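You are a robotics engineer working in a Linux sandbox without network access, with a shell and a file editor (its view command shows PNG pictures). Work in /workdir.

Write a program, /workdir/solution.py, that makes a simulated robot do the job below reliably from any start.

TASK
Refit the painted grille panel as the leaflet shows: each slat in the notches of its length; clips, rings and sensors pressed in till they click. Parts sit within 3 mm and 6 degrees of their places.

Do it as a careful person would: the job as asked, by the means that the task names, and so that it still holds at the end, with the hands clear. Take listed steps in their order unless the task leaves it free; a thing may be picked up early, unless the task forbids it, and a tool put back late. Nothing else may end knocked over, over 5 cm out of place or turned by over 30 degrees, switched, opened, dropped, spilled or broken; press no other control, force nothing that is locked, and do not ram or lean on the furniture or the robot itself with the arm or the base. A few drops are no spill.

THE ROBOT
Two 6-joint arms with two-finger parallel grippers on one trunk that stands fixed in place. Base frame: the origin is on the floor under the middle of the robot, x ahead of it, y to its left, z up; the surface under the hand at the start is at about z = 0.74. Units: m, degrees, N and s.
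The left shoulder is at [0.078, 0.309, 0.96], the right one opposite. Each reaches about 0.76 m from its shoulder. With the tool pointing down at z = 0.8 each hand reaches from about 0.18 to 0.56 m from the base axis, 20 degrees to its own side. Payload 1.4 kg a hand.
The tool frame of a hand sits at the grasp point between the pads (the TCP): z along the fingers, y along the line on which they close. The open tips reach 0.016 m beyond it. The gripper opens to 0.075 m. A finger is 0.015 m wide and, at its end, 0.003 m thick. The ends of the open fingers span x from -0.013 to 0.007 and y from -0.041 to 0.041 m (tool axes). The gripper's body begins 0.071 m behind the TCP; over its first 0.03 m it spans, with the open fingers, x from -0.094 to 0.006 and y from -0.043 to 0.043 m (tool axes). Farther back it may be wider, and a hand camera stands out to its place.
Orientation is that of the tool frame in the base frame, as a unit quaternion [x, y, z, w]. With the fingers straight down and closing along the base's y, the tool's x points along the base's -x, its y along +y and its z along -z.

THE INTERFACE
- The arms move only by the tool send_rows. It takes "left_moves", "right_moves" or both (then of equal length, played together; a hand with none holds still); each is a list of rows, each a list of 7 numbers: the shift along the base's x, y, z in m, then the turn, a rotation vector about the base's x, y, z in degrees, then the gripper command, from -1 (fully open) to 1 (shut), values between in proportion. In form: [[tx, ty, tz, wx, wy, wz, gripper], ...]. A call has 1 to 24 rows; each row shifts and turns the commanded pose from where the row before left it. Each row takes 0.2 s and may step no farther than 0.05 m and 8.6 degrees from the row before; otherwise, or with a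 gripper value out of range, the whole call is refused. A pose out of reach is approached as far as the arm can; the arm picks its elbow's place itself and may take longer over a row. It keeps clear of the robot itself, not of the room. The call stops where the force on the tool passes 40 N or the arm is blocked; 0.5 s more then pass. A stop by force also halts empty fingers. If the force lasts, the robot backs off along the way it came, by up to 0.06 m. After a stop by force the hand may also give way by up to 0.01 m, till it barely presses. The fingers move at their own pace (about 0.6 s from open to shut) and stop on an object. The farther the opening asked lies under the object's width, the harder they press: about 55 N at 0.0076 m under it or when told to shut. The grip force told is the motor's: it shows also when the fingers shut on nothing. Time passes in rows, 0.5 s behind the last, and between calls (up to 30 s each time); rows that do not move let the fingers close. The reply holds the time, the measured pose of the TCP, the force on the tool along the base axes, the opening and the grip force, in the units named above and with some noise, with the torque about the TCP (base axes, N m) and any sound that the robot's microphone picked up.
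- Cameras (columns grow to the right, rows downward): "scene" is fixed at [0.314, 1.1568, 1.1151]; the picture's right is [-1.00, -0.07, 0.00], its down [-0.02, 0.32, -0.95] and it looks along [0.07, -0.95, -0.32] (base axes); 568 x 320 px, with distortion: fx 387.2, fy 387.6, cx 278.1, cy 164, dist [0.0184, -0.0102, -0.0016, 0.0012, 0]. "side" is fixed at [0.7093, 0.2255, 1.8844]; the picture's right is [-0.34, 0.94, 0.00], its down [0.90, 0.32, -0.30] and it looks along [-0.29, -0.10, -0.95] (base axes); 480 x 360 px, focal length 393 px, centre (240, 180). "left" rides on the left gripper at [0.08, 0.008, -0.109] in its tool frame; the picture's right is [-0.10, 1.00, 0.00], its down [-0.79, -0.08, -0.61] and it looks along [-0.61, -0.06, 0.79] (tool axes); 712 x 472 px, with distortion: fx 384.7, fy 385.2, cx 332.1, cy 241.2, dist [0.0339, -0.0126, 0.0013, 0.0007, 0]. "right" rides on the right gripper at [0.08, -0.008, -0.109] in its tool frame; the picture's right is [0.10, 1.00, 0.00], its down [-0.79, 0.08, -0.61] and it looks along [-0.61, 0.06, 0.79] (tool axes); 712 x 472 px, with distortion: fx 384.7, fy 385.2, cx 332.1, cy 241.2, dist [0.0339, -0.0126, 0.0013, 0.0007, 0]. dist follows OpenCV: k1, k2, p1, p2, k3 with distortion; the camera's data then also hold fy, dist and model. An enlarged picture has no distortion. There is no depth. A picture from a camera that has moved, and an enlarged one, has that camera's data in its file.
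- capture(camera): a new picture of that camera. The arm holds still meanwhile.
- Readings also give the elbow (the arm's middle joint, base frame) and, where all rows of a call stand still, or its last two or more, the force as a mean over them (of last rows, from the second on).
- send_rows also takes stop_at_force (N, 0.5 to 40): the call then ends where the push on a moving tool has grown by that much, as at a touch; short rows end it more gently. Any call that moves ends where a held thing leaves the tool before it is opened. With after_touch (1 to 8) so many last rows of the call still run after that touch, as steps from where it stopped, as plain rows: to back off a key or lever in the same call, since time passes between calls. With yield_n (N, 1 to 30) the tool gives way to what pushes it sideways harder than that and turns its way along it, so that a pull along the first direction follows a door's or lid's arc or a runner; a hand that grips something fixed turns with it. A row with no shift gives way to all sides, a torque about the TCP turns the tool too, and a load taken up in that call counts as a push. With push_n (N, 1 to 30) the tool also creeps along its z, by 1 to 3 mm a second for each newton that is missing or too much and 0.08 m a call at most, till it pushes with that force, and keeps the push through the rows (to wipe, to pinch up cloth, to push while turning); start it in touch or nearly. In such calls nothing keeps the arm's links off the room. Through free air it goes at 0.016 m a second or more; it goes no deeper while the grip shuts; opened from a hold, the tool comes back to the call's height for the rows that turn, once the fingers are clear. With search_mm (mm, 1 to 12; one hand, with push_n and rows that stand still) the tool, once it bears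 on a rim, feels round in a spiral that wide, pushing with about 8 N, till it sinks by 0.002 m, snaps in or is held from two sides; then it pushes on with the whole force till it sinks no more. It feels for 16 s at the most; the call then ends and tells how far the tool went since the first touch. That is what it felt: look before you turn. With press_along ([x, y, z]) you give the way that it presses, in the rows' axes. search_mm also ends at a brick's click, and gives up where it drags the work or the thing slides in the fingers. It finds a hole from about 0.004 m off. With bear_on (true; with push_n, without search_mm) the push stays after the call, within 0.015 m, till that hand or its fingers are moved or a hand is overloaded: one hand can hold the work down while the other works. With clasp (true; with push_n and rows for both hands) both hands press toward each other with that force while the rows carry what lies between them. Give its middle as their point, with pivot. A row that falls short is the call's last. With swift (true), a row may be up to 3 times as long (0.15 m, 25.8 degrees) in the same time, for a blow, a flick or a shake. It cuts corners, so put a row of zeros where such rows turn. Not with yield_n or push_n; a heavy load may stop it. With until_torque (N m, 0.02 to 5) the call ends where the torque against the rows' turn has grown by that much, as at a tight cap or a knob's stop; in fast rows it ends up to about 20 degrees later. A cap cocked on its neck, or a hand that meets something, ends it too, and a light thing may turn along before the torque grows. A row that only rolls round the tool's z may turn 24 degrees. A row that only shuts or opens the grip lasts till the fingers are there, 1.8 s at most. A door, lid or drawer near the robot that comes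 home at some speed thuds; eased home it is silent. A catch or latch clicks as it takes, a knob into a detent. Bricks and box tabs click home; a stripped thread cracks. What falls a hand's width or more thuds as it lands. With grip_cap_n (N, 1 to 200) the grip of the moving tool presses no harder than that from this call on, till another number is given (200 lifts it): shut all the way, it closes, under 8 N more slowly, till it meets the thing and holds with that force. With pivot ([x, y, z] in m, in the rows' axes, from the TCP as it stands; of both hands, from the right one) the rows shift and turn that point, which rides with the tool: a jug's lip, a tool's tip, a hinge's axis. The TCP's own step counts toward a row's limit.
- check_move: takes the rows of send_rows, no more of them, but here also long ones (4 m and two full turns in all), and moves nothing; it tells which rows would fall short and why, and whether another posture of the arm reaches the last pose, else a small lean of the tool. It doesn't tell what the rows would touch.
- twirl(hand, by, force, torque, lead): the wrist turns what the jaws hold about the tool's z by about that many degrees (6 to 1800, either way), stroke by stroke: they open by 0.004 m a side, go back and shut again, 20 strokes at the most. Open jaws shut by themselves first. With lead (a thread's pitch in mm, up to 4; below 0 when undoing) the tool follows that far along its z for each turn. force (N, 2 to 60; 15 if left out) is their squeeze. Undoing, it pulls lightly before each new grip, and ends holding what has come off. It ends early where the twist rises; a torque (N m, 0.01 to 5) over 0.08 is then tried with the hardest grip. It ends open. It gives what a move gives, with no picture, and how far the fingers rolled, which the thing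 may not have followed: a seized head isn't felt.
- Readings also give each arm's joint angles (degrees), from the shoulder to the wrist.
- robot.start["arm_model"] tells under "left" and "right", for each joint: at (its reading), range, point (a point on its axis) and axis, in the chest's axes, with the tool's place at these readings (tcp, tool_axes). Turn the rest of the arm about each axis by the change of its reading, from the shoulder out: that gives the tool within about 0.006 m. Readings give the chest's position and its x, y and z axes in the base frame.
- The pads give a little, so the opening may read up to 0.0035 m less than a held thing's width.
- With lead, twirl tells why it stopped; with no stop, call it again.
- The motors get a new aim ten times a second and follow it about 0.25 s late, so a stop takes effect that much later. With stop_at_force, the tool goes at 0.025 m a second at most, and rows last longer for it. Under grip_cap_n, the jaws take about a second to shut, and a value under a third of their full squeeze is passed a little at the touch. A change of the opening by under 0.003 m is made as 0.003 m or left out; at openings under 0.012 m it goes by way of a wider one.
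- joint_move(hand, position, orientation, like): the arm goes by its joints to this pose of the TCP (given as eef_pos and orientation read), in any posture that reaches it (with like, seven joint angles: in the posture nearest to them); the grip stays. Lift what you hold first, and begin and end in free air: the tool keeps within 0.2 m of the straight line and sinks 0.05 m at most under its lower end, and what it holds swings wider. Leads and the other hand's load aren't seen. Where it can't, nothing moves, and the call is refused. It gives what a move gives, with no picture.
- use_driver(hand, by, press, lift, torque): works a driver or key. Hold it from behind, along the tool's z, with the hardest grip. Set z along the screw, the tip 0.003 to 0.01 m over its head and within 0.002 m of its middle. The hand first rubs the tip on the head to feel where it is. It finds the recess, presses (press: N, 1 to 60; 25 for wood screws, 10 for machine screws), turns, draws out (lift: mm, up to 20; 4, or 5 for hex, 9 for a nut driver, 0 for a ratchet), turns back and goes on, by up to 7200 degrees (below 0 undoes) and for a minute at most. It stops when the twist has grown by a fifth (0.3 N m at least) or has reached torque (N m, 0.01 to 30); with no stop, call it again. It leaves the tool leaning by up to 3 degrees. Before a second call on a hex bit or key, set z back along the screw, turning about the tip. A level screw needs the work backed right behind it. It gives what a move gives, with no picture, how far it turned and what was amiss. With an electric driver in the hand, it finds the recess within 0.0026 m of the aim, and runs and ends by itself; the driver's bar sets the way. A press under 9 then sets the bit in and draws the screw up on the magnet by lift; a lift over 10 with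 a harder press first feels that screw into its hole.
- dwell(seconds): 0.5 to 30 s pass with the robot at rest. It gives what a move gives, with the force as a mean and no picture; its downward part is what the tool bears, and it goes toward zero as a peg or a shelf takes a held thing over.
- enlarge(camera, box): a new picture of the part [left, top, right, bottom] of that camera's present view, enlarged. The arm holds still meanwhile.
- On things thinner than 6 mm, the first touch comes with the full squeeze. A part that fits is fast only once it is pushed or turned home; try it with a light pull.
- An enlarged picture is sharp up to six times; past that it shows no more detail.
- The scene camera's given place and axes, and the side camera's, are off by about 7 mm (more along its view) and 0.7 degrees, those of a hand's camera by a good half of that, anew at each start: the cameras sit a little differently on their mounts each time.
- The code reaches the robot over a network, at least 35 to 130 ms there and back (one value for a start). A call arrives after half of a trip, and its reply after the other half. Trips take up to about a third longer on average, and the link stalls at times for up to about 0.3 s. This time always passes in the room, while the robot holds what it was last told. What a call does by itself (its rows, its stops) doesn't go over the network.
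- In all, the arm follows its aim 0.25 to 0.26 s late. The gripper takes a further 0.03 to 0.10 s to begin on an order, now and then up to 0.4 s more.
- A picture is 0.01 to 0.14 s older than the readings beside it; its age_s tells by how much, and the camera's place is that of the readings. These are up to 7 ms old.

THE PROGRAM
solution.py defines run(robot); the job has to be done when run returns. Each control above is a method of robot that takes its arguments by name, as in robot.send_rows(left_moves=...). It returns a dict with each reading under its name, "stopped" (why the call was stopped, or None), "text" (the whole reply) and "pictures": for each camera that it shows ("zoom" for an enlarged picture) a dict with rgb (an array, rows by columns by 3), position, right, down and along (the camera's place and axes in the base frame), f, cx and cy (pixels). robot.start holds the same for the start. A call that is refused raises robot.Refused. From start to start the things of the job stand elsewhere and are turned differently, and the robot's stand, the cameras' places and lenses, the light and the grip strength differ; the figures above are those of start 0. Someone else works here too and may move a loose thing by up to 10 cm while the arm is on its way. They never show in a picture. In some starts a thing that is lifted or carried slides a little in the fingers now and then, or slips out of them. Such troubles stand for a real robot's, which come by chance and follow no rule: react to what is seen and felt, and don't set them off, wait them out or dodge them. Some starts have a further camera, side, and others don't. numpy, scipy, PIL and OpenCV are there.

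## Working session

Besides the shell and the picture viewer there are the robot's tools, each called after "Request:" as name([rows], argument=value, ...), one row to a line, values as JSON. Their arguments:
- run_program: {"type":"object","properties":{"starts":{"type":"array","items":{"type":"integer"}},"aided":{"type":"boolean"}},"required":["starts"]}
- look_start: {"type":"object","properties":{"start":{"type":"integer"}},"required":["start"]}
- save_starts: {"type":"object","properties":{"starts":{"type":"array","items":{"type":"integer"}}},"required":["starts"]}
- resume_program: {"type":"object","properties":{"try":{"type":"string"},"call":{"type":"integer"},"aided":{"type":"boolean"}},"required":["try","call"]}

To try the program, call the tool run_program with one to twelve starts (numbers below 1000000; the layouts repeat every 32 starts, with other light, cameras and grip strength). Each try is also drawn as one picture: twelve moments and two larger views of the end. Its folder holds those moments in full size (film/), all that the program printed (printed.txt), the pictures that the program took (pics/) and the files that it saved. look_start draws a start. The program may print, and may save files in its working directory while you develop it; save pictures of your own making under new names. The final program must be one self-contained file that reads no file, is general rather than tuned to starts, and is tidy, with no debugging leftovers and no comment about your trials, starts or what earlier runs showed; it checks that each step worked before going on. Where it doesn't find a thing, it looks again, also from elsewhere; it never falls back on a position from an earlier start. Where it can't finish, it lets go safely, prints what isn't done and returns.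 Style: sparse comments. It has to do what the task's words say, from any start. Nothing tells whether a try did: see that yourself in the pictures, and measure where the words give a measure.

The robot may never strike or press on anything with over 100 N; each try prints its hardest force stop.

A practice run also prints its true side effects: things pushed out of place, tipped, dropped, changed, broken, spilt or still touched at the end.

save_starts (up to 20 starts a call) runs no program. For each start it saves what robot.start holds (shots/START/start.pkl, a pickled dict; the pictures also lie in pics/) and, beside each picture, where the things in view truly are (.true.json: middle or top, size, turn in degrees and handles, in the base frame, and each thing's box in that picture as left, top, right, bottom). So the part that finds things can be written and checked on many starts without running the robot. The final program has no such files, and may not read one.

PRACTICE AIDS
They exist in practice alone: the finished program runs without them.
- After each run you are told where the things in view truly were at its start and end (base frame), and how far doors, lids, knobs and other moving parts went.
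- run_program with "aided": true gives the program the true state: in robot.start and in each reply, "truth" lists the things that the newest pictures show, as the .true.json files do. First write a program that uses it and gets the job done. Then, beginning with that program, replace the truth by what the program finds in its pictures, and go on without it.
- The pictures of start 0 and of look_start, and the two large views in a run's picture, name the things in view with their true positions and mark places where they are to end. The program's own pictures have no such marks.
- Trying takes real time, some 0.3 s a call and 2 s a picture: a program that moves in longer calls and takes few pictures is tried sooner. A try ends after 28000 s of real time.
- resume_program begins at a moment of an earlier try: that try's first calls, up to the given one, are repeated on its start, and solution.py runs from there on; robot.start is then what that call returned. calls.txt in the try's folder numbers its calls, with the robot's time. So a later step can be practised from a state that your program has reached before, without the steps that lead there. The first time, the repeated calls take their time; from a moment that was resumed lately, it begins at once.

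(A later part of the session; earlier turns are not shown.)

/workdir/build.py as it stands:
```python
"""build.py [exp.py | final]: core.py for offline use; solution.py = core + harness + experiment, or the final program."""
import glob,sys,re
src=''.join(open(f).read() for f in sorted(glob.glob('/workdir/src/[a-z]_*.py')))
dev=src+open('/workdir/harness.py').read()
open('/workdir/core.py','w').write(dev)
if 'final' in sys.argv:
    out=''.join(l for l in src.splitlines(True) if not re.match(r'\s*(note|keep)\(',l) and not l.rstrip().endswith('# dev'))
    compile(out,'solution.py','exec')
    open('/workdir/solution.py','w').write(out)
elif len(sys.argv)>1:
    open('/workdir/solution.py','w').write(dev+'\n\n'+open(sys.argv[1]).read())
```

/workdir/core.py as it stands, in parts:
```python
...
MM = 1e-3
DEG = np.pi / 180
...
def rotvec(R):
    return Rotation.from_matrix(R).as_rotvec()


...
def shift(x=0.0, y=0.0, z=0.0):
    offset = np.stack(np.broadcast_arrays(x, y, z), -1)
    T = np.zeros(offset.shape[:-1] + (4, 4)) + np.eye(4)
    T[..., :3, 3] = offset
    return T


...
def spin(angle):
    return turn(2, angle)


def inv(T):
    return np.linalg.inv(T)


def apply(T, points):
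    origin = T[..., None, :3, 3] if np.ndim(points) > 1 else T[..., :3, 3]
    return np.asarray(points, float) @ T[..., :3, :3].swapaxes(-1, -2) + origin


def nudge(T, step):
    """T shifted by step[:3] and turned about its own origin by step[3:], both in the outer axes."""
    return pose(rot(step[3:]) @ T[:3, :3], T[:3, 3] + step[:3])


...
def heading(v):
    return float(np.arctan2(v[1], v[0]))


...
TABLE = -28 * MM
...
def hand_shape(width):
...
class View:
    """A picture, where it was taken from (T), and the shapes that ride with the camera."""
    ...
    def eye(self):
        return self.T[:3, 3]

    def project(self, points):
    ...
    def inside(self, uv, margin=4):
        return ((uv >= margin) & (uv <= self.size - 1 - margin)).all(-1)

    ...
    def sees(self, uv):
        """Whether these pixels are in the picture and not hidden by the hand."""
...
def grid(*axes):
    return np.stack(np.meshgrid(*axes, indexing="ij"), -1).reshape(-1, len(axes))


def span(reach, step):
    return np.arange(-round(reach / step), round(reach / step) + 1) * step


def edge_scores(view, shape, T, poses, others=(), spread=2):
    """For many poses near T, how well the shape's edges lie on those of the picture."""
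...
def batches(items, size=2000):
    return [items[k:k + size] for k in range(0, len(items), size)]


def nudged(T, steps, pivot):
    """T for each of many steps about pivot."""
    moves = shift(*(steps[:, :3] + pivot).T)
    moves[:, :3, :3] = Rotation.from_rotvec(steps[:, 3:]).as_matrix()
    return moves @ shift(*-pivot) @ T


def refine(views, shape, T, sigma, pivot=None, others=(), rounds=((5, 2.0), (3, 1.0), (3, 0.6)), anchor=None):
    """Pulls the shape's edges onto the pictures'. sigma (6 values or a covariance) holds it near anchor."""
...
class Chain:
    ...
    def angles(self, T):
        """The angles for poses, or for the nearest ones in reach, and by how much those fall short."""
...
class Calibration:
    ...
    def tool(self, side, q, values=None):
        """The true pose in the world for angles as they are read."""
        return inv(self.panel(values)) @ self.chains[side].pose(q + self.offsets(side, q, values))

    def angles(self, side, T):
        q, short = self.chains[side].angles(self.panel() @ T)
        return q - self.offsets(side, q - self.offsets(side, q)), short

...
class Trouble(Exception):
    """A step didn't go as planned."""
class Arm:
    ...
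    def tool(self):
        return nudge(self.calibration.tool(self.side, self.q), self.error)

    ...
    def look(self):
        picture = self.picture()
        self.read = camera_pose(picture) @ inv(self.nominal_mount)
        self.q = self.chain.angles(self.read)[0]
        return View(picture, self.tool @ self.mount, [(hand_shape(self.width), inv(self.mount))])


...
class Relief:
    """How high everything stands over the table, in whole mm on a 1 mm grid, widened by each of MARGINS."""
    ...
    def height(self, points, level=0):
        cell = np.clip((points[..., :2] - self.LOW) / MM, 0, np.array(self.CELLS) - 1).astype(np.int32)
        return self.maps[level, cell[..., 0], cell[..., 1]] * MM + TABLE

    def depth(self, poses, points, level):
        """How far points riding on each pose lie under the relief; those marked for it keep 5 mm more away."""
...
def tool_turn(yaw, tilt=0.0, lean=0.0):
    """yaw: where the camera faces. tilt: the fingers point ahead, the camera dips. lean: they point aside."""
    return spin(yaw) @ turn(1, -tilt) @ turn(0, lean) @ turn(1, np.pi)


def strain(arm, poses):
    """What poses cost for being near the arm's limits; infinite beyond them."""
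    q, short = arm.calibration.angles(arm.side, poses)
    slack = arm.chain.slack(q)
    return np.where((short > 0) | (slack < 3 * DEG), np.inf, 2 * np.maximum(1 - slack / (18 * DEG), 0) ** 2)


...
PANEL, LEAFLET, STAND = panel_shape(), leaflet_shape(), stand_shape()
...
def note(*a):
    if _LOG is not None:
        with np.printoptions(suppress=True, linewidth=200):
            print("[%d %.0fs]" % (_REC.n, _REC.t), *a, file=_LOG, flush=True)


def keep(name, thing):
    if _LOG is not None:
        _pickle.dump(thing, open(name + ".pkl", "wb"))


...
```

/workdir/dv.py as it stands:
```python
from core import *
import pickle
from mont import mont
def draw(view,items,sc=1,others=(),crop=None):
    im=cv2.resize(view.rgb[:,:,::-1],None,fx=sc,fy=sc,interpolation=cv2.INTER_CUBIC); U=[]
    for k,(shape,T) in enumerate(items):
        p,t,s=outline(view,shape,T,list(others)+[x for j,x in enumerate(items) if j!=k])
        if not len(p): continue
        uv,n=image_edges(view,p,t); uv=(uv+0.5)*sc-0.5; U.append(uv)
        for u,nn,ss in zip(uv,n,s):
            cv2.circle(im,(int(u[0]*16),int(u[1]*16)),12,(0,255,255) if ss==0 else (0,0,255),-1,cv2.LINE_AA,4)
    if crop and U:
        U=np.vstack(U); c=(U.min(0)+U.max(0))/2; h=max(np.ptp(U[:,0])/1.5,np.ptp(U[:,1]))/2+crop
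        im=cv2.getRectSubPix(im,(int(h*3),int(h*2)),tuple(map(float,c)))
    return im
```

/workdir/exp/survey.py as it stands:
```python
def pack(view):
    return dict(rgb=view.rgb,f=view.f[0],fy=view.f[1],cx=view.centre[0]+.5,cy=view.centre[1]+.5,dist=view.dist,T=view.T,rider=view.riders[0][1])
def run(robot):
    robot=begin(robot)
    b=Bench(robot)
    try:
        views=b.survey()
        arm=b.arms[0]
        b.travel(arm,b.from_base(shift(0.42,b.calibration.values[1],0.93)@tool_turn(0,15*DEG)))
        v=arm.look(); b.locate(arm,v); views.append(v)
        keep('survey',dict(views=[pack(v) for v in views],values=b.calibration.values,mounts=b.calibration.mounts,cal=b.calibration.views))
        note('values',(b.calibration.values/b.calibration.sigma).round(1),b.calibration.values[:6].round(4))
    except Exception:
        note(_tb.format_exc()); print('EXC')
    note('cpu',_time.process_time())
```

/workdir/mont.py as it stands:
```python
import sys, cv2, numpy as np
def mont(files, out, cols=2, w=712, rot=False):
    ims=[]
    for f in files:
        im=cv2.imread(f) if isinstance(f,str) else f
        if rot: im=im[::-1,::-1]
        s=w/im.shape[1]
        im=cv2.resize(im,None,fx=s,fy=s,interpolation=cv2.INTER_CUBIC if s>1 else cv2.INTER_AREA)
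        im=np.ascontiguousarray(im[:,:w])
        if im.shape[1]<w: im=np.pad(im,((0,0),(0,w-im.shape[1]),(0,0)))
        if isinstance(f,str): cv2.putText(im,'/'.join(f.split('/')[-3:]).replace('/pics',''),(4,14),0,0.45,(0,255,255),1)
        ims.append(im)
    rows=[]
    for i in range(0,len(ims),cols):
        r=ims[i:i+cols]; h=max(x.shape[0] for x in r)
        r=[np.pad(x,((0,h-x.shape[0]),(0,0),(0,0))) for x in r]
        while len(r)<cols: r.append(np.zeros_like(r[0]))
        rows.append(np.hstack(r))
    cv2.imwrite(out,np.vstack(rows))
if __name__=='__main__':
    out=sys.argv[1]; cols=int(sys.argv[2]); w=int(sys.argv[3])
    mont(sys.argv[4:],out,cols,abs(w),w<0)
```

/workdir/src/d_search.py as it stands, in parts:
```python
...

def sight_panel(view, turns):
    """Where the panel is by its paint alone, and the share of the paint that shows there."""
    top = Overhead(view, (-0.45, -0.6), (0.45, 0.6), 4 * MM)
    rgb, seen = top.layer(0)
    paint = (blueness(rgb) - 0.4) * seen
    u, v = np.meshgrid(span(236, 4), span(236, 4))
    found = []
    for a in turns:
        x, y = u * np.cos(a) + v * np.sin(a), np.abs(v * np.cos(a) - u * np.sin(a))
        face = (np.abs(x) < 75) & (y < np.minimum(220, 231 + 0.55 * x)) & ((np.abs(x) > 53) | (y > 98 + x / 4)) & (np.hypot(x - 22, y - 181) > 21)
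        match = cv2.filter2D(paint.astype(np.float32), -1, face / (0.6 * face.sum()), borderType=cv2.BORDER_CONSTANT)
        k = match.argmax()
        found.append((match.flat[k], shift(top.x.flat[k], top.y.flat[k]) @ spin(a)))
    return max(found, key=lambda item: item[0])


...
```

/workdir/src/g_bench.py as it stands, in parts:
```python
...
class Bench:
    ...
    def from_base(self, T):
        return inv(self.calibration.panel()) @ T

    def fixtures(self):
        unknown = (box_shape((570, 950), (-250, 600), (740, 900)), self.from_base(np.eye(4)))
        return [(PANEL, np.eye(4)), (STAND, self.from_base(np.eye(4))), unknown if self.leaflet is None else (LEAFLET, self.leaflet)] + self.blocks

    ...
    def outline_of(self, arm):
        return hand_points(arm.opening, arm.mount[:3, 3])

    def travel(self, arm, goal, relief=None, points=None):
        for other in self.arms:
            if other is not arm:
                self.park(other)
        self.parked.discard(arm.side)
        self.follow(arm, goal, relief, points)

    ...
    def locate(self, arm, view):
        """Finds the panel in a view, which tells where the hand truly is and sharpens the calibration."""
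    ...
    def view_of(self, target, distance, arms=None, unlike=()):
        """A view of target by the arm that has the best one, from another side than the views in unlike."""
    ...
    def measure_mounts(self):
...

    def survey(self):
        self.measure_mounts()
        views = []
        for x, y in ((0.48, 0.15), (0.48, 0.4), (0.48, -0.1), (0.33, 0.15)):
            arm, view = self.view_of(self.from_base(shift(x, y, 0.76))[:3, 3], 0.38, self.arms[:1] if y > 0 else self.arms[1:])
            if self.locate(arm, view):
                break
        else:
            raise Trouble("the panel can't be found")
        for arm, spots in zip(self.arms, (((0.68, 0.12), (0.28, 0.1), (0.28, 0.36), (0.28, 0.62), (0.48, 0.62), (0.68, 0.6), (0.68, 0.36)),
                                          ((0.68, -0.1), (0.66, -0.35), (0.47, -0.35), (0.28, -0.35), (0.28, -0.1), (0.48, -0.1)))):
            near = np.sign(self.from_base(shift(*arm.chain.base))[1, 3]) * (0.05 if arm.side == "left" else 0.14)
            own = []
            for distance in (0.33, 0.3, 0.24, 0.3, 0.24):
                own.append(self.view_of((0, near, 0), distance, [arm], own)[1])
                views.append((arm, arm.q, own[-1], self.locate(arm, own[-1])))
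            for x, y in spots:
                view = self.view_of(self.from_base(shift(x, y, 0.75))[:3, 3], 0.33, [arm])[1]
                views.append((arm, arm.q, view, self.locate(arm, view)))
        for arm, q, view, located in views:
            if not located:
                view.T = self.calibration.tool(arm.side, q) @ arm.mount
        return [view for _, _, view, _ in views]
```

```bash
cd /workdir && cat runs/009_start1/log.txt | cut -c1-200; python3 mont.py tmp/m.png 5 384 $(ls runs/009_start1/pics/*.png | tail -n +5)
```

```text
[0 0s] fingers left 0.86 [ 3.6  4.3 -6. ]
[1 1s] fingers right 0.87 [-2.   0.5  7. ]
[3 5s] travel right [-310. -635.  212.] miss [-1.7 -0.5 -1.1] [ 0.1 -0.3  0.5] None
[4 9s] travel left [-18.  28. 141.] miss [ 0.4 -1.9  0.8] [-0.2 -0.1  0.3] None
[5 9s] paint 0.31
[5 9s] locate left doubt 533.1 score 0.92 158 off [-28.92  46.15  -5.26   1.53   0.61   0.25]
[6 11s] travel left [ -3. 109. 186.] miss [-0.   3.2 -0.4] [-0.2  0.  -0.5] None
[7 11s] locate left doubt 6.9 score 0.91 174 off [ 0.33 -0.34  0.25 -0.02  0.04 -0.02]
[9 19s] travel left [-35.   7. 156.] miss [1.7 0.6 0.4] [-0.2  0.4 -0.1] None
[10 19s] paint 0.32
[10 19s] locate left doubt 13.3 score 0.97 282 off [ 1.11  2.08 -2.17 -0.05  0.11  0.05]
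[11 22s] travel left [-16.  71. 105.] miss [-1.5 -0.5 -1.3] [-0.4  0.1  0.3] None
[12 22s] locate left doubt 4.2 score 0.95 232 off [ 0.11 -0.43  0.2   0.14  0.06 -0.05]
[13 26s] travel left [-51.  23. 156.] miss [-1.2  1.7  0.2] [ 0.1  0.4 -0.4] None
[14 26s] locate left doubt 3.5 score 0.97 316 off [-0.47  0.97 -0.01 -0.04  0.13  0.01]
[15 29s] travel left [  4.  43. 108.] miss [-1.   0.4 -1.7] [ 0.  -0.   0.1] None
[16 29s] locate left doubt 3.2 score 0.96 155 off [-1.35 -1.92  0.3   0.11 -0.06 -0.24]
[17 32s] travel left [ -1.   0. 101.] miss [0.7 0.7 0.9] [ 0.4 -0.6 -0.3] None
[18 32s] locate left doubt 3.6 score 0.97 173 off [ 0.69  0.69  0.1   0.02  0.13 -0.06]
[19 36s] travel left [-228.   16.  174.] miss [-1.5 -1.2 -1.2] [-0.3  0.7  0.2] None
[20 36s] locate left doubt 3.6 score 0.98 162 off [ 0.03 -0.4   0.03  0.17 -0.4  -0.27]
[21 38s] travel left [-252.  283.  174.] miss [ 2.9 -0.7 -0.4] [ 0.5 -0.6 -0.4] None
[22 38s] locate left doubt 4.2 score 0.97 11 off [-0.42 -0.8  -0.77 -0.11  0.06 -0.01]
[23 41s] travel left [-272.  525.  175.] miss [0.2 3.3 1.3] [ 0.2 -0.2 -0.1] None
[24 41s] locate left doubt 4.7 score 0.0 0 off [0. 0. 0. 0. 0. 0.]
[25 43s] travel left [-69. 536.  92.] miss [-3.   1.2 -0. ] [-0.2  0.5 -0.1] None
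[26 43s] locate left doubt 4.0 score 0.0 0 off [0. 0. 0. 0. 0. 0.]
[27 48s] travel left [ -1. 486. 101.] miss [2.  1.6 0.8] [-0.  -0.2 -0.4] None
[28 48s] locate left doubt 4.0 score 0.0 0 off [0. 0. 0. 0. 0. 0.]
[29 50s] travel left [  5. 300. 101.] miss [-0.6 -1.  -1.4] [-0.2 -0.1 -0.1] None
[30 50s] locate left doubt 3.6 score 0.95 121 off [ 1.28 -0.95 -0.4  -0.48  0.24 -0.05]
[31 54s] travel left [-341.  380.  210.] miss [-2.7 -0.4 -1.8] [-0.5  0.5  0.3] None
[33 60s] travel right [ -36. -105.  117.] miss [1.4 0.6 1.4] [-0.2 -0.5  0.1] None
[34 60s] paint 0.44
[34 60s] locate right doubt 63.3 score 0.96 208 off [-9.72 15.42  0.94 -0.62 -1.13  3.22]
[35 64s] travel right [ -22. -230.  153.] miss [ 1.1  2.9 -0.5] [ 0.8 -0.2 -0.4] None
[36 64s] locate right doubt 6.9 score 0.94 299 off [-0.91 -3.    2.16  0.43 -1.29  0.32]
[37 67s] travel right [ -52. -129.  108.] miss [ 0.8 -0.8 -0.7] [-0.2  0.1 -0.3] None
[38 67s] locate right doubt 5.1 score 0.97 215 off [0.37 0.59 0.57 0.27 0.04 0.07]
[39 69s] travel right [ -92. -157.  152.] miss [ 0.2 -0.6  2.2] [0.4 0.  0.7] None
[40 69s] locate right doubt 3.5 score 0.95 393 off [-1.92  1.04 -1.71 -0.12  0.09  0.19]
[41 74s] travel right [ -34. -104.  110.] miss [-0.4  1.9 -1.2] [ 0.1 -0.4  0.3] None
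[42 74s] locate right doubt 3.3 score 0.95 186 off [ 1.84 -0.75 -0.64 -0.05 -0.1  -0.32]
[43 79s] travel right [   3. -211.  135.] miss [1.2 1.7 0.4] [ 0.3 -0.4 -0.3] None
[44 79s] locate right doubt 3.0 score 0.95 100 off [-1.1   0.4   0.99 -0.01  0.16  0.23]
[45 81s] travel right [  15. -420.  158.] miss [-1.1 -0.8 -1. ] [-0.   0.4  0.3] None
[46 81s] locate right doubt 3.1 score 0.0 0 off [0. 0. 0. 0. 0. 0.]
[47 85s] travel right [ -92. -480.  188.] miss [-0.2  0.   1.5] [ 0.   0.1 -0.1] None
[48 85s] locate right doubt 4.1 score 0.0 0 off [0. 0. 0. 0. 0. 0.]
[49 87s] travel right [-284. -473.  188.] miss [-2.4  2.5 -0.3] [-0.1  0.3  0.2] None
[50 87s] locate right doubt 5.3 score 0.0 0 off [0. 0. 0. 0. 0. 0.]
[51 89s] travel right [-254. -234.  187.] miss [ 2.2  1.4 -0.7] [-0.1 -0.4 -0.4] None
[52 89s] locate right doubt 4.4 score 0.95 177 off [-1.26 -0.17 -1.24  0.15 -0.13  0.03]
[53 91s] travel right [ -59. -273.  180.] miss [-2.4  1.3 -0.5] [0.6 0.3 0.3] None
[54 91s] locate right doubt 3.2 score 0.89 125 off [-0.47 -1.    1.97  0.08 -0.44 -0.2 ]
[55 95s] travel right [-348. -598.  213.] miss [-1.6  1.1  2.7] [-0.  -0.5  0.1] None
[56 98s] travel left [-111.    3.  162.] miss [ 1.6  1.1 -0.7] [ 0.  -0.1 -0.1] None
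[57 98s] locate left doubt 2.7 score 0.96 431 off [-0.37 -0.98 -0.35  0.09  0.07 -0.15]
[57 98s] values [  1.8   0.4 255.7   0.6   2.3   0.1   0.5  -0.2   0.1   0.2  -0.7  -0.3   0.7   0.9   0.9   0.5   0.2   0.7   0.1  -0.1  -0.2   0.9  -0.   -0.3  -1.2   0.4  -1.6   0.9   0.1   0.3   0
  -0.8   0.6  -0.7] [0.5303 0.1125 0.7671 0.0011 0.004  0.0263]
[57 98s] cpu 6.675470093
```

View /workdir/tmp/m.png

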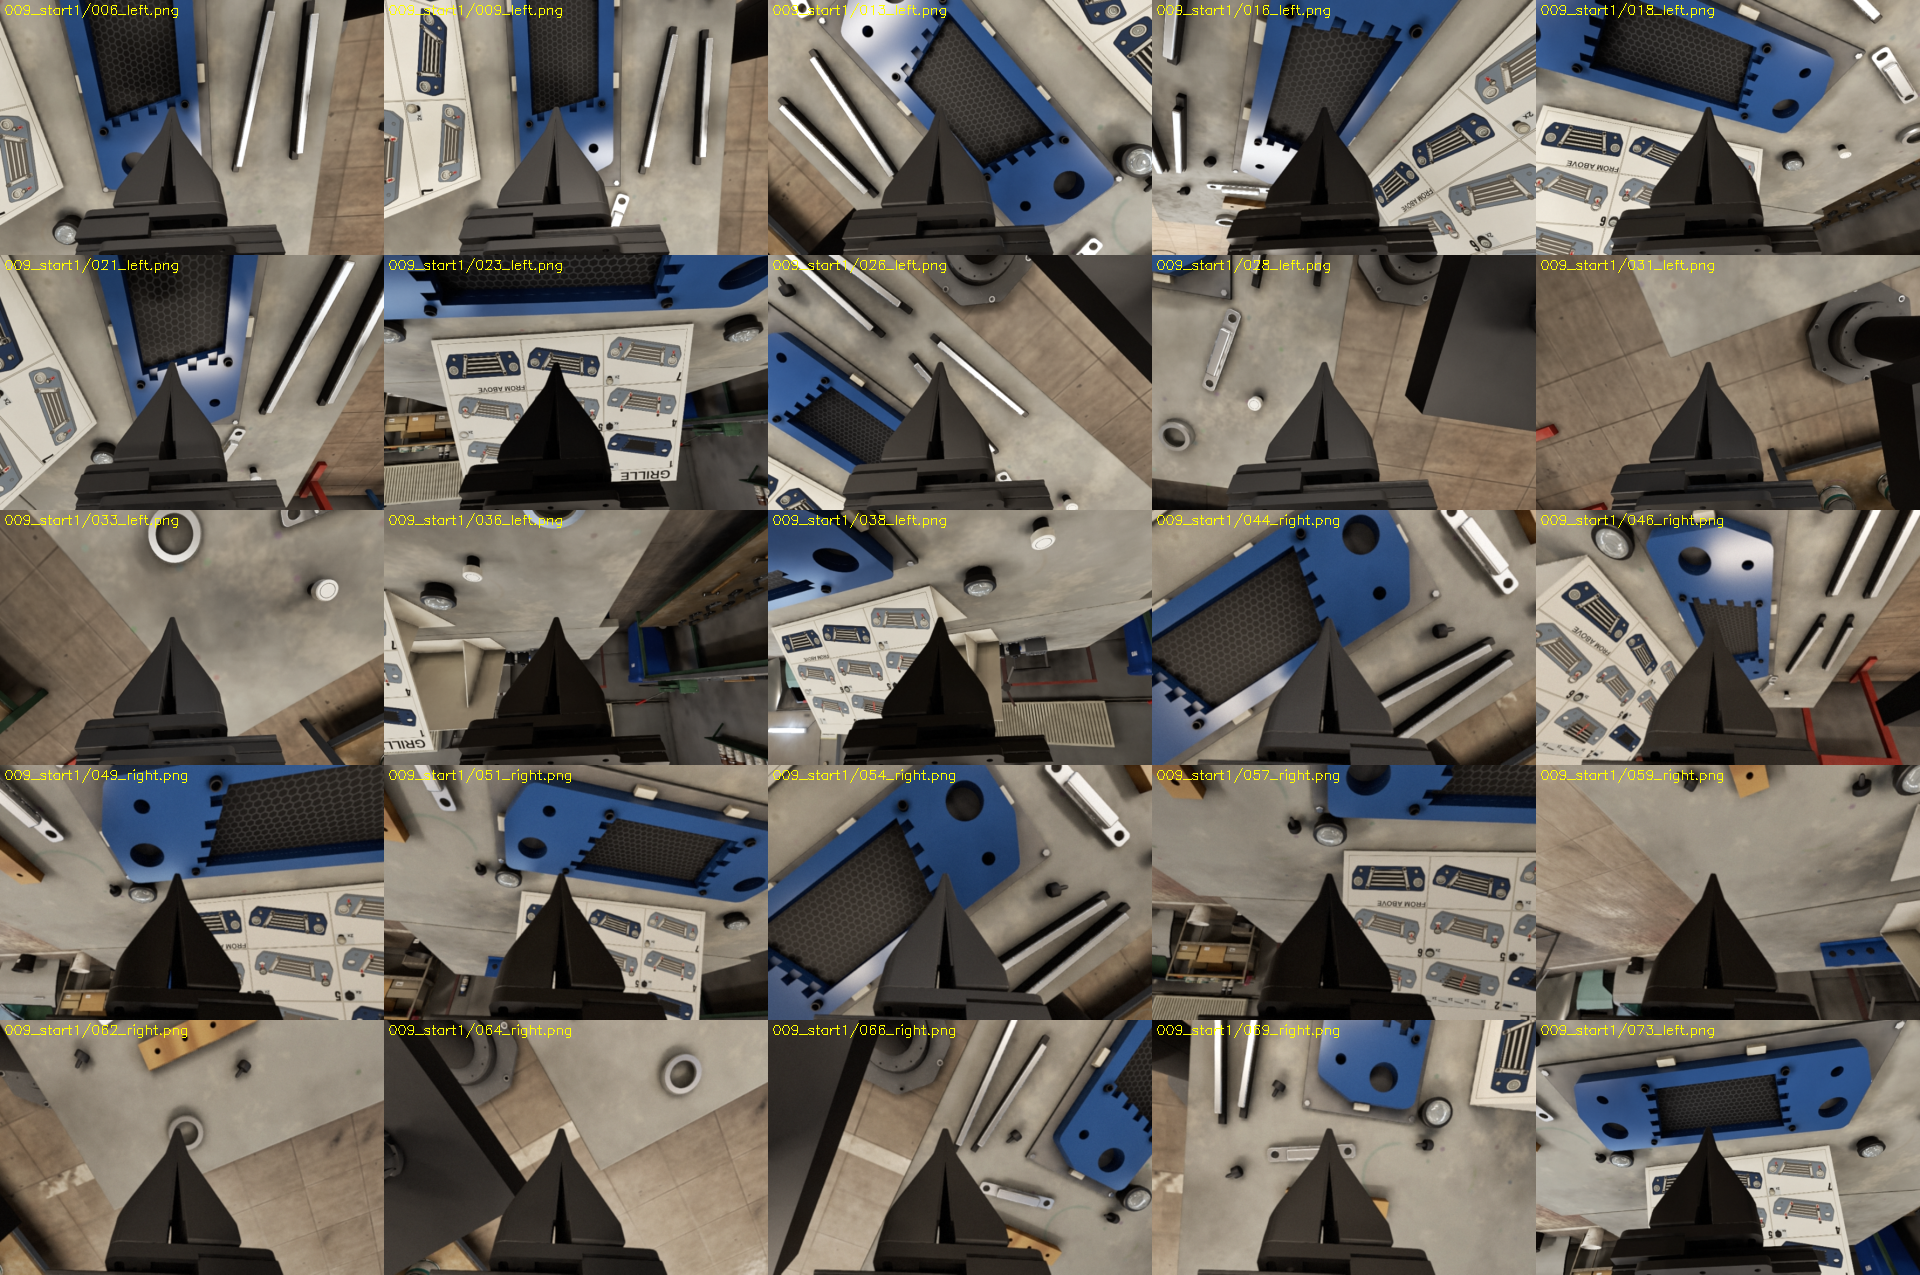

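```bash
cd /workdir && python3 - <<'E'
s=open('src/g_bench.py').read()
a=s.index('    def survey(self):')
s=s[:a]+'''    def find_panel(self):
        for x, y in ((0.48, 0.15), (0.48, 0.4), (0.48, -0.1), (0.33, 0.15), (0.6, 0.15)):
            arm, view = self.view_of(self.from_base(shift(x, y, 0.76))[:3, 3], 0.38, self.arms[:1] if y > 0 else self.arms[1:])
            if self.locate(arm, view):
                return view
        raise Trouble("the panel can't be found")

    def sweep(self, sample, known):
        """Tool poses for each arm which, with the known views, show the whole table within reach."""
        x, y = grid(np.arange(0.18, 0.8, 0.03), np.arange(-0.51, 0.79, 0.03)).T
        cells = self.from_base(shift(x, y, 0.75))[np.hypot(x - 0.06, np.abs(y) - 0.3) < 0.76, :3, 3]
        relief = self.relief()
        cells = cells[Relief(self.fixtures()).height(cells) < TABLE + 10 * MM]
        wanted = 1 - sum(sharpness(view, view.T[None], cells)[0] for view in known)
        azimuth, out, z, yaw, tilt = grid(span(66 * DEG, 11 * DEG), (0.26, 0.34, 0.42, 0.48), (-0.03, 0.03, 0.08), span(108 * DEG, 27 * DEG), span(15 * DEG, 15 * DEG)).T
        options, gains = [], []
        for arm in self.arms:
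            poses = self.from_base(shift(*arm.chain.base) @ spin(azimuth) @ shift(out, 0, z) @ tool_turn(yaw, tilt))
            poses = poses[strain(arm, poses) < 1]
            poses = poses[relief.depth(poses, self.outline_of(arm), 3) < -20 * MM]
            options += [(arm, T) for T in poses]
            gains += [sharpness(sample, batch @ arm.mount, cells) for batch in batches(poses, 200)]
        gains, chosen = np.vstack(gains), []
        while len(chosen) < 16:
            worth = np.minimum(gains, np.maximum(wanted, 0)) @ np.maximum(wanted, 0)
            if worth.max() < 2:
                break
            chosen.append(options[worth.argmax()])
            wanted = wanted - gains[worth.argmax()]
        return chosen

    def survey(self):
        self.measure_mounts()
        views, adrift = [self.find_panel()], []
        for arm in self.arms:
            near = np.sign(self.from_base(shift(*arm.chain.base))[1, 3]) * (0.05 if arm.side == "left" else 0.14)
            own = []
            for distance in (0.33, 0.3, 0.24, 0.3):
                own.append(self.view_of((0, near, 0), distance, [arm], own)[1])
                self.locate(arm, own[-1])
            views += own
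            if arm is self.arms[0]:
                self.travel(arm, self.from_base(shift(0.42, self.calibration.values[1], 0.93) @ tool_turn(0, 15 * DEG)))
                views.append(arm.look())
                self.locate(arm, views[-1])
                stations = self.sweep(views[-1], views)
            poses = [T for owner, T in stations if owner is arm]
            while poses:
                apart = np.abs(self.calibration.angles(arm.side, np.array(poses))[0] - arm.q).max(1)
                self.travel(arm, poses.pop(apart.argmin()))
                views.append(arm.look())
                if not self.locate(arm, views[-1]):
                    adrift.append((arm, arm.q, views[-1]))
        for arm, q, view in adrift:
            view.T = self.calibration.tool(arm.side, q) @ arm.mount
        return views
'''
open('src/g_bench.py','w').write(s)
s=open('src/d_search.py').read()
s=s.replace('''def sight_panel(''','''def sharpness(view, cameras, points):
    """How well a camera like that of view would show level things at points from each pose, from 0 to 0.75."""
    local = apply(inv(cameras), points)
    uv = view.project(apply(view.T, local))
    rays = points - cameras[:, None, :3, 3]
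    detail = view.f[0] * MM * -rays[..., 2] / (rays ** 2).sum(-1)
    seen = view.inside(uv, 20) & view.sees(uv) & (local[..., 2] > 0.05)
    return (np.minimum(detail ** 2, 0.75) * seen).astype(np.float32)


def sight_panel(''')
open('src/d_search.py','w').write(s)
s=open('exp/survey.py').read()
s=s.replace('''        arm=b.arms[0]
        b.travel(arm,b.from_base(shift(0.42,b.calibration.values[1],0.93)@tool_turn(0,15*DEG)))
        v=arm.look(); b.locate(arm,v); views.append(v)
''','')
open('exp/survey.py','w').write(s)
E
python3 build.py exp/survey.py
```

```text
(no output)
```

Request:
run_program(starts=[0,1,2,3,4,5,6,7])

```text
start 0: the program ran to its end; ended at 82 s after 46 calls; force stops 0; side effects: none; picture: runs/010_start0/film.png
truly, at the start (base frame, m): shortest slat middle [0.324, 0.035, 0.751], turned -92.0 degrees; short slat middle [0.247, 0.34, 0.751], turned -87.0 degrees; long slat middle [0.273, 0.088, 0.751], turned -82.0 degrees; longest slat middle [0.329, 0.337, 0.751], turned -95.0 degrees; side trim middle [0.305, 0.647, 0.748], turned -94.0 degrees; fog light middle [0.526, 0.501, 0.757], turned 80.0 degrees; side trim middle [0.367, -0.111, 0.748], turned -84.0 degrees; fog light middle [0.533, -0.104, 0.757], turned 120.0 degrees; fog light ring middle [0.369, 0.512, 0.747], turned 160.0 degrees; fog light ring middle [0.558, -0.294, 0.747], turned -130.0 degrees; parking sensor middle [0.444, 0.494, 0.753], turned 25.0 degrees; parking sensor middle [0.601, 0.463, 0.753], turned 101.0 degrees; push clip middle [0.443, -0.295, 0.749], turned 96.0 degrees; push clip middle [0.607, 0.116, 0.749], turned 87.0 degrees; push clip middle [0.379, -0.156, 0.749], turned -11.0 degrees; push clip middle [0.341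, -0.211, 0.749], turned 81.0 degrees
truly, at the end (base frame, m): shortest slat middle [0.324, 0.035, 0.751], turned -92.0 degrees; short slat middle [0.247, 0.34, 0.751], turned -87.0 degrees; long slat middle [0.273, 0.088, 0.751], turned -82.0 degrees; longest slat middle [0.329, 0.337, 0.751], turned -95.0 degrees; side trim middle [0.305, 0.647, 0.748], turned -94.0 degrees; fog light middle [0.526, 0.501, 0.757], turned 80.0 degrees; side trim middle [0.367, -0.111, 0.748], turned -84.0 degrees; fog light middle [0.533, -0.104, 0.757], turned 120.0 degrees; fog light ring middle [0.369, 0.512, 0.747], turned 160.0 degrees; fog light ring middle [0.558, -0.294, 0.747], turned -130.0 degrees; parking sensor middle [0.444, 0.494, 0.753], turned 25.0 degrees; parking sensor middle [0.601, 0.463, 0.753], turned 101.0 degrees; push clip middle [0.443, -0.295, 0.749], turned 96.0 degrees; push clip middle [0.607, 0.116, 0.749], turned 87.0 degrees; push clip middle [0.379, -0.156, 0.749], turned -11.0 degrees; push clip middle [0.341, -0.211, 0.749], turned 81.0 degrees

start 1: the program ran to its end; ended at 87 s after 51 calls; force stops 0; side effects: none; picture: runs/010_start1/film.png
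truly, at the start (base frame, m): shortest slat middle [0.357, -0.069, 0.751], turned -94.0 degrees; short slat middle [0.313, 0.195, 0.751], turned -90.0 degrees; long slat middle [0.314, -0.07, 0.751], turned -86.0 degrees; longest slat middle [0.381, 0.199, 0.751], turned 80.0 degrees; side trim middle [0.454, 0.422, 0.748], turned 161.0 degrees; fog light middle [0.691, 0.403, 0.757], turned 78.0 degrees; side trim middle [0.463, -0.209, 0.748], turned -80.0 degrees; fog light middle [0.646, -0.118, 0.757], turned 179.0 degrees; fog light ring middle [0.533, 0.587, 0.747], turned 144.0 degrees; fog light ring middle [0.443, -0.417, 0.747], turned 172.0 degrees; parking sensor middle [0.621, 0.483, 0.753], turned -68.0 degrees; parking sensor middle [0.389, 0.496, 0.753], turned 68.0 degrees; push clip middle [0.398, -0.12, 0.749], turned -114.0 degrees; push clip middle [0.643, -0.171, 0.749], turned -174.0 degrees; push clip middle [0.557, -0.361, 0.749], turned -149.0 degrees; push clip middle [0.345, -0.258, 0.749], turned -147.0 degrees
truly, at the end (base frame, m): shortest slat middle [0.357, -0.069, 0.751], turned -94.0 degrees; short slat middle [0.313, 0.195, 0.751], turned -90.0 degrees; long slat middle [0.314, -0.07, 0.751], turned -86.0 degrees; longest slat middle [0.381, 0.199, 0.751], turned 80.0 degrees; side trim middle [0.454, 0.422, 0.748], turned 161.0 degrees; fog light middle [0.691, 0.403, 0.757], turned 78.0 degrees; side trim middle [0.463, -0.209, 0.748], turned -80.0 degrees; fog light middle [0.646, -0.118, 0.757], turned 179.0 degrees; fog light ring middle [0.533, 0.587, 0.747], turned 144.0 degrees; fog light ring middle [0.443, -0.417, 0.747], turned 172.0 degrees; parking sensor middle [0.621, 0.483, 0.753], turned -68.0 degrees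; parking sensor middle [0.389, 0.496, 0.753], turned 68.0 degrees; push clip middle [0.398, -0.12, 0.749], turned -114.0 degrees; push clip middle [0.643, -0.171, 0.749], turned -174.0 degrees; push clip middle [0.557, -0.361, 0.749], turned -149.0 degrees; push clip middle [0.345, -0.258, 0.749], turned -147.0 degrees

start 2: the program ran to its end; ended at 80 s after 46 calls; force stops 0; side effects: none; picture: runs/010_start2/film.png
truly, at the start (base frame, m): shortest slat middle [0.315, 0.131, 0.751], turned -88.0 degrees; short slat middle [0.258, 0.38, 0.751], turned -101.0 degrees; long slat middle [0.276, 0.022, 0.751], turned -85.0 degrees; longest slat middle [0.35, 0.383, 0.751], turned -87.0 degrees; side trim middle [0.376, 0.609, 0.748], turned 4.0 degrees; fog light middle [0.574, 0.525, 0.757], turned 93.0 degrees; side trim middle [0.577, -0.249, 0.748], turned -70.0 degrees; fog light middle [0.617, 0.31, 0.757], turned 142.0 degrees; fog light ring middle [0.484, 0.575, 0.747], turned -165.0 degrees; fog light ring middle [0.67, 0.021, 0.747], turned -93.0 degrees; parking sensor middle [0.539, 0.721, 0.753], turned -67.0 degrees; parking sensor middle [0.454, 0.663, 0.753], turned -72.0 degrees; push clip middle [0.377, 0.041, 0.749], turned -160.0 degrees; push clip middle [0.594, 0.045, 0.749], turned -137.0 degrees; push clip middle [0.368, 0.11, 0.749], turned 178.0 degrees; push clip middle [0.688, -0.107, 0.749], turned -15.0 degrees
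truly, at the end (base frame, m): shortest slat middle [0.315, 0.131, 0.751], turned -88.0 degrees; short slat middle [0.258, 0.38, 0.751], turned -101.0 degrees; long slat middle [0.276, 0.022, 0.751], turned -85.0 degrees; longest slat middle [0.35, 0.383, 0.751], turned -87.0 degrees; side trim middle [0.376, 0.609, 0.748], turned 4.0 degrees; fog light middle [0.574, 0.525, 0.757], turned 93.0 degrees; side trim middle [0.577, -0.249, 0.748], turned -70.0 degrees; fog light middle [0.617, 0.31, 0.757], turned 142.0 degrees; fog light ring middle [0.484, 0.575, 0.747], turned -165.0 degrees; fog light ring middle [0.67, 0.021, 0.747], turned -93.0 degrees; parking sensor middle [0.539, 0.721, 0.753], turned -67.0 degrees; parking sensor middle [0.454, 0.663, 0.753], turned -72.0 degrees; push clip middle [0.377, 0.041, 0.749], turned -160.0 degrees; push clip middle [0.594, 0.045, 0.749], turned -137.0 degrees; push clip middle [0.368, 0.11, 0.749], turned 178.0 degrees; push clip middle [0.688, -0.107, 0.749], turned -15.0 degrees

start 3: the program ran to its end; ended at 100 s after 54 calls; force stops 0; side effects: none; picture: runs/010_start3/film.png
truly, at the start (base frame, m): shortest slat middle [0.358, -0.236, 0.751], turned 172.0 degrees; short slat middle [0.248, 0.105, 0.751], turned -84.0 degrees; long slat middle [0.351, 0.088, 0.751], turned -83.0 degrees; longest slat middle [0.357, 0.377, 0.751], turned 13.0 degrees; side trim middle [0.647, 0.514, 0.748], turned 119.0 degrees; fog light middle [0.617, 0.293, 0.757], turned 179.0 degrees; side trim middle [0.704, -0.276, 0.748], turned 43.0 degrees; fog light middle [0.613, 0.054, 0.757], turned -176.0 degrees; fog light ring middle [0.734, 0.392, 0.747], turned -111.0 degrees; fog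 light ring middle [0.569, -0.223, 0.747], turned -94.0 degrees; parking sensor middle [0.419, 0.469, 0.753], turned 91.0 degrees; parking sensor middle [0.351, 0.484, 0.753], turned -21.0 degrees; push clip middle [0.564, -0.412, 0.749], turned -106.0 degrees; push clip middle [0.266, -0.301, 0.749], turned -164.0 degrees; push clip middle [0.369, -0.084, 0.749], turned -151.0 degrees; push clip middle [0.307, -0.343, 0.749], turned 159.0 degrees
truly, at the end (base frame, m): shortest slat middle [0.358, -0.236, 0.751], turned 172.0 degrees; short slat middle [0.248, 0.105, 0.751], turned -84.0 degrees; long slat middle [0.351, 0.088, 0.751], turned -83.0 degrees; longest slat middle [0.357, 0.377, 0.751], turned 13.0 degrees; side trim middle [0.647, 0.514, 0.748], turned 119.0 degrees; fog light middle [0.617, 0.293, 0.757], turned 179.0 degrees; side trim middle [0.704, -0.276, 0.748], turned 43.0 degrees; fog light middle [0.613, 0.054, 0.757], turned -176.0 degrees; fog light ring middle [0.734, 0.392, 0.747], turned -111.0 degrees; fog light ring middle [0.569, -0.223, 0.747], turned -94.0 degrees; parking sensor middle [0.419, 0.469, 0.753], turned 91.0 degrees; parking sensor middle [0.351, 0.484, 0.753], turned -21.0 degrees; push clip middle [0.564, -0.412, 0.749], turned -106.0 degrees; push clip middle [0.266, -0.301, 0.749], turned -164.0 degrees; push clip middle [0.369, -0.084, 0.749], turned -151.0 degrees; push clip middle [0.307, -0.343, 0.749], turned 159.0 degrees

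start 4: the program ran to its end; ended at 104 s after 57 calls; force stops 0; side effects: none; picture: runs/010_start4/film.png
truly, at the start (base frame, m): shortest slat middle [0.291, -0.039, 0.751], turned -82.0 degrees; short slat middle [0.212, 0.177, 0.751], turned -84.0 degrees; long slat middle [0.224, -0.106, 0.751], turned -96.0 degrees; longest slat middle [0.29, 0.205, 0.751], turned -88.0 degrees; side trim middle [0.261, 0.43, 0.748], turned -78.0 degrees; fog light middle [0.386, 0.493, 0.757], turned 114.0 degrees; side trim middle [0.342, -0.198, 0.748], turned 95.0 degrees; fog light middle [0.667, -0.177, 0.757], turned 71.0 degrees; fog light ring middle [0.507, 0.427, 0.747], turned -150.0 degrees; fog light ring middle [0.534, -0.21, 0.747], turned 68.0 degrees; parking sensor middle [0.419, 0.393, 0.753], turned 117.0 degrees; parking sensor middle [0.319, 0.528, 0.753], turned 89.0 degrees; push clip middle [0.512, -0.367, 0.749], turned 132.0 degrees; push clip middle [0.232, -0.25, 0.749], turned -59.0 degrees; push clip middle [0.545, -0.051, 0.749], turned 102.0 degrees; push clip middle [0.342, -0.338, 0.749], turned -93.0 degrees
truly, at the end (base frame, m): shortest slat middle [0.291, -0.039, 0.751], turned -82.0 degrees; short slat middle [0.212, 0.177, 0.751], turned -84.0 degrees; long slat middle [0.224, -0.106, 0.751], turned -96.0 degrees; longest slat middle [0.29, 0.205, 0.751], turned -88.0 degrees; side trim middle [0.261, 0.43, 0.748], turned -78.0 degrees; fog light middle [0.386, 0.493, 0.757], turned 114.0 degrees; side trim middle [0.342, -0.198, 0.748], turned 95.0 degrees; fog light middle [0.667, -0.177, 0.757], turned 71.0 degrees; fog light ring middle [0.507, 0.427, 0.747], turned -150.0 degrees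; fog light ring middle [0.534, -0.21, 0.747], turned 68.0 degrees; parking sensor middle [0.419, 0.393, 0.753], turned 117.0 degrees; parking sensor middle [0.319, 0.528, 0.753], turned 89.0 degrees; push clip middle [0.512, -0.367, 0.749], turned 132.0 degrees; push clip middle [0.232, -0.25, 0.749], turned -59.0 degrees; push clip middle [0.545, -0.051, 0.749], turned 102.0 degrees; push clip middle [0.342, -0.338, 0.749], turned -93.0 degrees

start 5: the program ran to its end; ended at 101 s after 55 calls; force stops 0; side effects: none; picture: runs/010_start5/film.png
truly, at the start (base frame, m): shortest slat middle [0.285, -0.04, 0.751], turned -90.0 degrees; short slat middle [0.213, 0.2, 0.751], turned -91.0 degrees; long slat middle [0.223, -0.035, 0.751], turned -78.0 degrees; longest slat middle [0.275, 0.234, 0.751], turned 88.0 degrees; side trim middle [0.377, 0.599, 0.748], turned -108.0 degrees; fog light middle [0.249, 0.498, 0.757], turned -114.0 degrees; side trim middle [0.326, -0.148, 0.748], turned -180.0 degrees; fog light middle [0.366, -0.409, 0.757], turned 160.0 degrees; fog light ring middle [0.439, 0.405, 0.747], turned 41.0 degrees; fog light ring middle [0.644, -0.298, 0.747], turned -72.0 degrees; parking sensor middle [0.492, 0.504, 0.753], turned -136.0 degrees; parking sensor middle [0.571, 0.398, 0.753], turned -12.0 degrees; push clip middle [0.458, -0.216, 0.749], turned -54.0 degrees; push clip middle [0.287, -0.306, 0.749], turned -9.0 degrees; push clip middle [0.567, -0.178, 0.749], turned -123.0 degrees; push clip middle [0.577, -0.045, 0.749], turned 41.0 degrees
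truly, at the end (base frame, m): shortest slat middle [0.285, -0.04, 0.751], turned -90.0 degrees; short slat middle [0.213, 0.2, 0.751], turned -91.0 degrees; long slat middle [0.223, -0.035, 0.751], turned -78.0 degrees; longest slat middle [0.275, 0.234, 0.751], turned 88.0 degrees; side trim middle [0.377, 0.599, 0.748], turned -108.0 degrees; fog light middle [0.249, 0.498, 0.757], turned -114.0 degrees; side trim middle [0.326, -0.148, 0.748], turned -180.0 degrees; fog light middle [0.366, -0.409, 0.757], turned 160.0 degrees; fog light ring middle [0.439, 0.405, 0.747], turned 41.0 degrees; fog light ring middle [0.644, -0.298, 0.747], turned -72.0 degrees; parking sensor middle [0.492, 0.504, 0.753], turned -136.0 degrees; parking sensor middle [0.571, 0.398, 0.753], turned -12.0 degrees; push clip middle [0.458, -0.216, 0.749], turned -54.0 degrees; push clip middle [0.287, -0.306, 0.749], turned -9.0 degrees; push clip middle [0.567, -0.178, 0.749], turned -123.0 degrees; push clip middle [0.577, -0.045, 0.749], turned 41.0 degrees

start 6: the program ran to its end; ended at 78 s after 47 calls; force stops 0; side effects: none; picture: runs/010_start6/film.png
truly, at the start (base frame, m): shortest slat middle [0.36, -0.017, 0.751], turned -98.0 degrees; short slat middle [0.368, 0.263, 0.751], turned -88.0 degrees; long slat middle [0.425, 0.037, 0.751], turned -93.0 degrees; longest slat middle [0.295, 0.217, 0.751], turned -88.0 degrees; side trim middle [0.415, 0.609, 0.748], turned -150.0 degrees; fog light middle [0.446, 0.43, 0.757], turned 105.0 degrees; side trim middle [0.499, -0.182, 0.748], turned 92.0 degrees; fog light middle [0.656, 0.107, 0.757], turned -27.0 degrees; fog light ring middle [0.574, 0.56, 0.747], turned 39.0 degrees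; fog light ring middle [0.687, -0.198, 0.747], turned -80.0 degrees; parking sensor middle [0.361, 0.423, 0.753], turned -127.0 degrees; parking sensor middle [0.414, 0.319, 0.753], turned 127.0 degrees; push clip middle [0.337, -0.154, 0.749], turned -19.0 degrees; push clip middle [0.415, -0.253, 0.749], turned -102.0 degrees; push clip middle [0.32, -0.239, 0.749], turned -117.0 degrees; push clip middle [0.67, -0.027, 0.749], turned 127.0 degrees
truly, at the end (base frame, m): shortest slat middle [0.36, -0.017, 0.751], turned -98.0 degrees; short slat middle [0.368, 0.263, 0.751], turned -88.0 degrees; long slat middle [0.425, 0.037, 0.751], turned -93.0 degrees; longest slat middle [0.295, 0.217, 0.751], turned -88.0 degrees; side trim middle [0.415, 0.609, 0.748], turned -150.0 degrees; fog light middle [0.446, 0.43, 0.757], turned 105.0 degrees; side trim middle [0.499, -0.182, 0.748], turned 92.0 degrees; fog light middle [0.656, 0.107, 0.757], turned -27.0 degrees; fog light ring middle [0.574, 0.56, 0.747], turned 39.0 degrees; fog light ring middle [0.687, -0.198, 0.747], turned -80.0 degrees; parking sensor middle [0.361, 0.423, 0.753], turned -127.0 degrees; parking sensor middle [0.414, 0.319, 0.753], turned 127.0 degrees; push clip middle [0.337, -0.154, 0.749], turned -19.0 degrees; push clip middle [0.415, -0.253, 0.749], turned -102.0 degrees; push clip middle [0.32, -0.239, 0.749], turned -117.0 degrees; push clip middle [0.67, -0.027, 0.749], turned 127.0 degrees

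start 7: the program ran to its end; ended at 91 s after 50 calls; force stops 0; side effects: none; picture: runs/010_start7/film.png
truly, at the start (base frame, m): shortest slat middle [0.347, -0.038, 0.751], turned -90.0 degrees; short slat middle [0.347, 0.247, 0.751], turned -83.0 degrees; long slat middle [0.309, -0.026, 0.751], turned -95.0 degrees; longest slat middle [0.406, 0.229, 0.751], turned -92.0 degrees; side trim middle [0.347, 0.466, 0.748], turned 165.0 degrees; fog light middle [0.498, 0.536, 0.757], turned -85.0 degrees; side trim middle [0.384, -0.238, 0.748], turned 173.0 degrees; fog light middle [0.67, -0.026, 0.757], turned 94.0 degrees; fog light ring middle [0.664, 0.199, 0.747], turned -87.0 degrees; fog light ring middle [0.493, -0.387, 0.747], turned 164.0 degrees; parking sensor middle [0.636, 0.562, 0.753], turned -128.0 degrees; parking sensor middle [0.654, 0.314, 0.753], turned 33.0 degrees; push clip middle [0.607, -0.244, 0.749], turned 176.0 degrees; push clip middle [0.663, -0.084, 0.749], turned -140.0 degrees; push clip middle [0.579, -0.147, 0.75], turned -50.0 degrees; push clip middle [0.5, -0.23, 0.749], turned 134.0 degrees
truly, at the end (base frame, m): shortest slat middle [0.347, -0.038, 0.751], turned -90.0 degrees; short slat middle [0.347, 0.247, 0.751], turned -83.0 degrees; long slat middle [0.309, -0.026, 0.751], turned -95.0 degrees; longest slat middle [0.406, 0.229, 0.751], turned -92.0 degrees; side trim middle [0.347, 0.466, 0.748], turned 165.0 degrees; fog light middle [0.498, 0.536, 0.757], turned -85.0 degrees; side trim middle [0.384, -0.238, 0.748], turned 173.0 degrees; fog light middle [0.67, -0.026, 0.757], turned 94.0 degrees; fog light ring middle [0.664, 0.199, 0.747], turned -87.0 degrees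; fog light ring middle [0.493, -0.387, 0.747], turned 164.0 degrees; parking sensor middle [0.636, 0.562, 0.753], turned -128.0 degrees; parking sensor middle [0.654, 0.314, 0.753], turned 33.0 degrees; push clip middle [0.607, -0.244, 0.749], turned 176.0 degrees; push clip middle [0.663, -0.084, 0.749], turned -140.0 degrees; push clip middle [0.579, -0.147, 0.75], turned -50.0 degrees; push clip middle [0.5, -0.23, 0.749], turned 134.0 degrees
```

```bash
cd /workdir
for s in 0 1 2 3 4 5 6 7; do echo $s $(grep -c locate runs/010_start$s/log.txt) $(grep locate runs/010_start$s/log.txt | awk '$9>=40{printf "%s ",$8}') $(tail -2 runs/010_start$s/log.txt | grep -o '\[0\.[45].*\|cpu.*'); done
cat > off.py <<'E'
from dv import *
import tab,time,sys
from types import SimpleNamespace as NS
def load(s,run='010'):
    d=pickle.load(open(f'runs/{run}_start{s}/survey.pkl','rb'))
    views=[View(p,p['T'],[(hand_shape(0.0),p['rider'])]) for p in d['views']]
    P=nudge(np.eye(4),d['values'][:6])
    return views,P,d
def truth(s,P):
    out=[]
    for t in tab.truth(s%32):
        out.append((t['name'],apply(inv(P),t['centre']),t['yaw']*DEG-heading(P[:3,0]),t['tilt']))
    return out
E
cat > t3.py <<'E'
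from off import *
ims=[]
for s in range(8):
    views,P,d=load(s); v=views[5]
    st=grid(span(.1,4*MM),span(.2,5*MM),[0],[0],[0],span(8*DEG,2*DEG)); best=[]
    t=time.time()
    for a in (-16,0,16):
        T=shift(.2,0,TABLE)@spin(a*DEG); poses=nudged(T,st,T[:3,3]); sc=edge_scores(v,LEAFLET,T,poses,[(PANEL,np.eye(4))],3); best.append((sc.max(),poses[sc.argmax()]))
    sc,T=max(best,key=lambda b:b[0])
    fit=refine([v],LEAFLET,T,[.02,.02,.001,.002,.03,.1],T[:3,3],[(PANEL,np.eye(4))],((8,4),(5,2),(3,1)))
    print(s,round(sc,2),round(fit.score,2),fit.count,(fit.T[:3,3]/MM).round(),(rotvec(fit.T[:3,:3])/DEG).round(1),round(time.time()-t,1))
    ims.append(draw(v,[(LEAFLET,fit.T)],1,[(PANEL,np.eye(4))]))
mont(ims,'tmp/m.png',4,480)
E
python3 t3.py
```

```text
0 19 0.95 0.95 0.91 0.94 0.96 0.94 0.95 0.92 0.97 0.97 0.96 [0.4839 0.2025 0.7693 0.0009 0.002 0.0033] cpu 5.59764625
1 21 0.92 0.93 0.96 0.95 0.97 0.97 0.96 0.96 0.96 0.94 0.96 0.95 0.93 cpu 5.842697731
2 20 0.93 0.96 0.96 0.96 0.97 0.97 0.97 0.91 0.94 0.95 0.95 0.95 cpu 5.436707711
3 20 0.92 0.95 0.95 0.86 0.97 0.95 0.96 0.95 0.97 0.96 0.96 0.97 0.97 [0.4798 0.0982 0.7687 0.0003 0.0016 0.0036] cpu 7.368580052
4 21 0.95 0.95 0.98 0.97 0.87 0.98 0.98 0.95 0.97 0.96 0.97 0.97 0.95 cpu 7.983158243
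5 19 0.92 0.94 0.94 0.94 0.8 0.5 0.96 0.96 0.96 0.97 0.95 0.97 [0.4173 0.1118 0.7663 0.0002 0.0053 0.0331] cpu 7.996095459
6 20 0.97 0.97 0.98 0.95 0.98 0.97 0.98 0.96 0.45 0.56 0.96 0.22 0.17 cpu 5.802016526
7 20 0.95 0.95 0.97 0.95 0.96 0.95 0.94 0.96 0.95 0.97 0.93 cpu 6.018867263
0 0.99 0.79 45 [203. -13. -29.] [ 0.  -0.9 -6.5] 0.4
1 0.99 0.78 44 [171.  16. -29.] [-0.  -1.3  2.9] 0.3
2 0.85 0.76 44 [199.  86. -29.] [ 0.  -1.3 -2. ] 0.3
3 0.99 0.81 42 [204.  25. -29.] [ 0.  -0.6 -5.6] 0.3
4 0.95 0.76 52 [187.  76. -29.] [-0.1  0.6 -9.2] 0.3
5 0.93 0.61 48 [199. -32. -28.] [-0.  -1.2 -0.4] 0.3
6 0.99 0.86 35 [203.  16. -29.] [-0.   0.2 -3.1] 0.2
7 0.88 0.7 44 [194.  66. -29.] [-0.1  1.4 -2.8] 0.3
```

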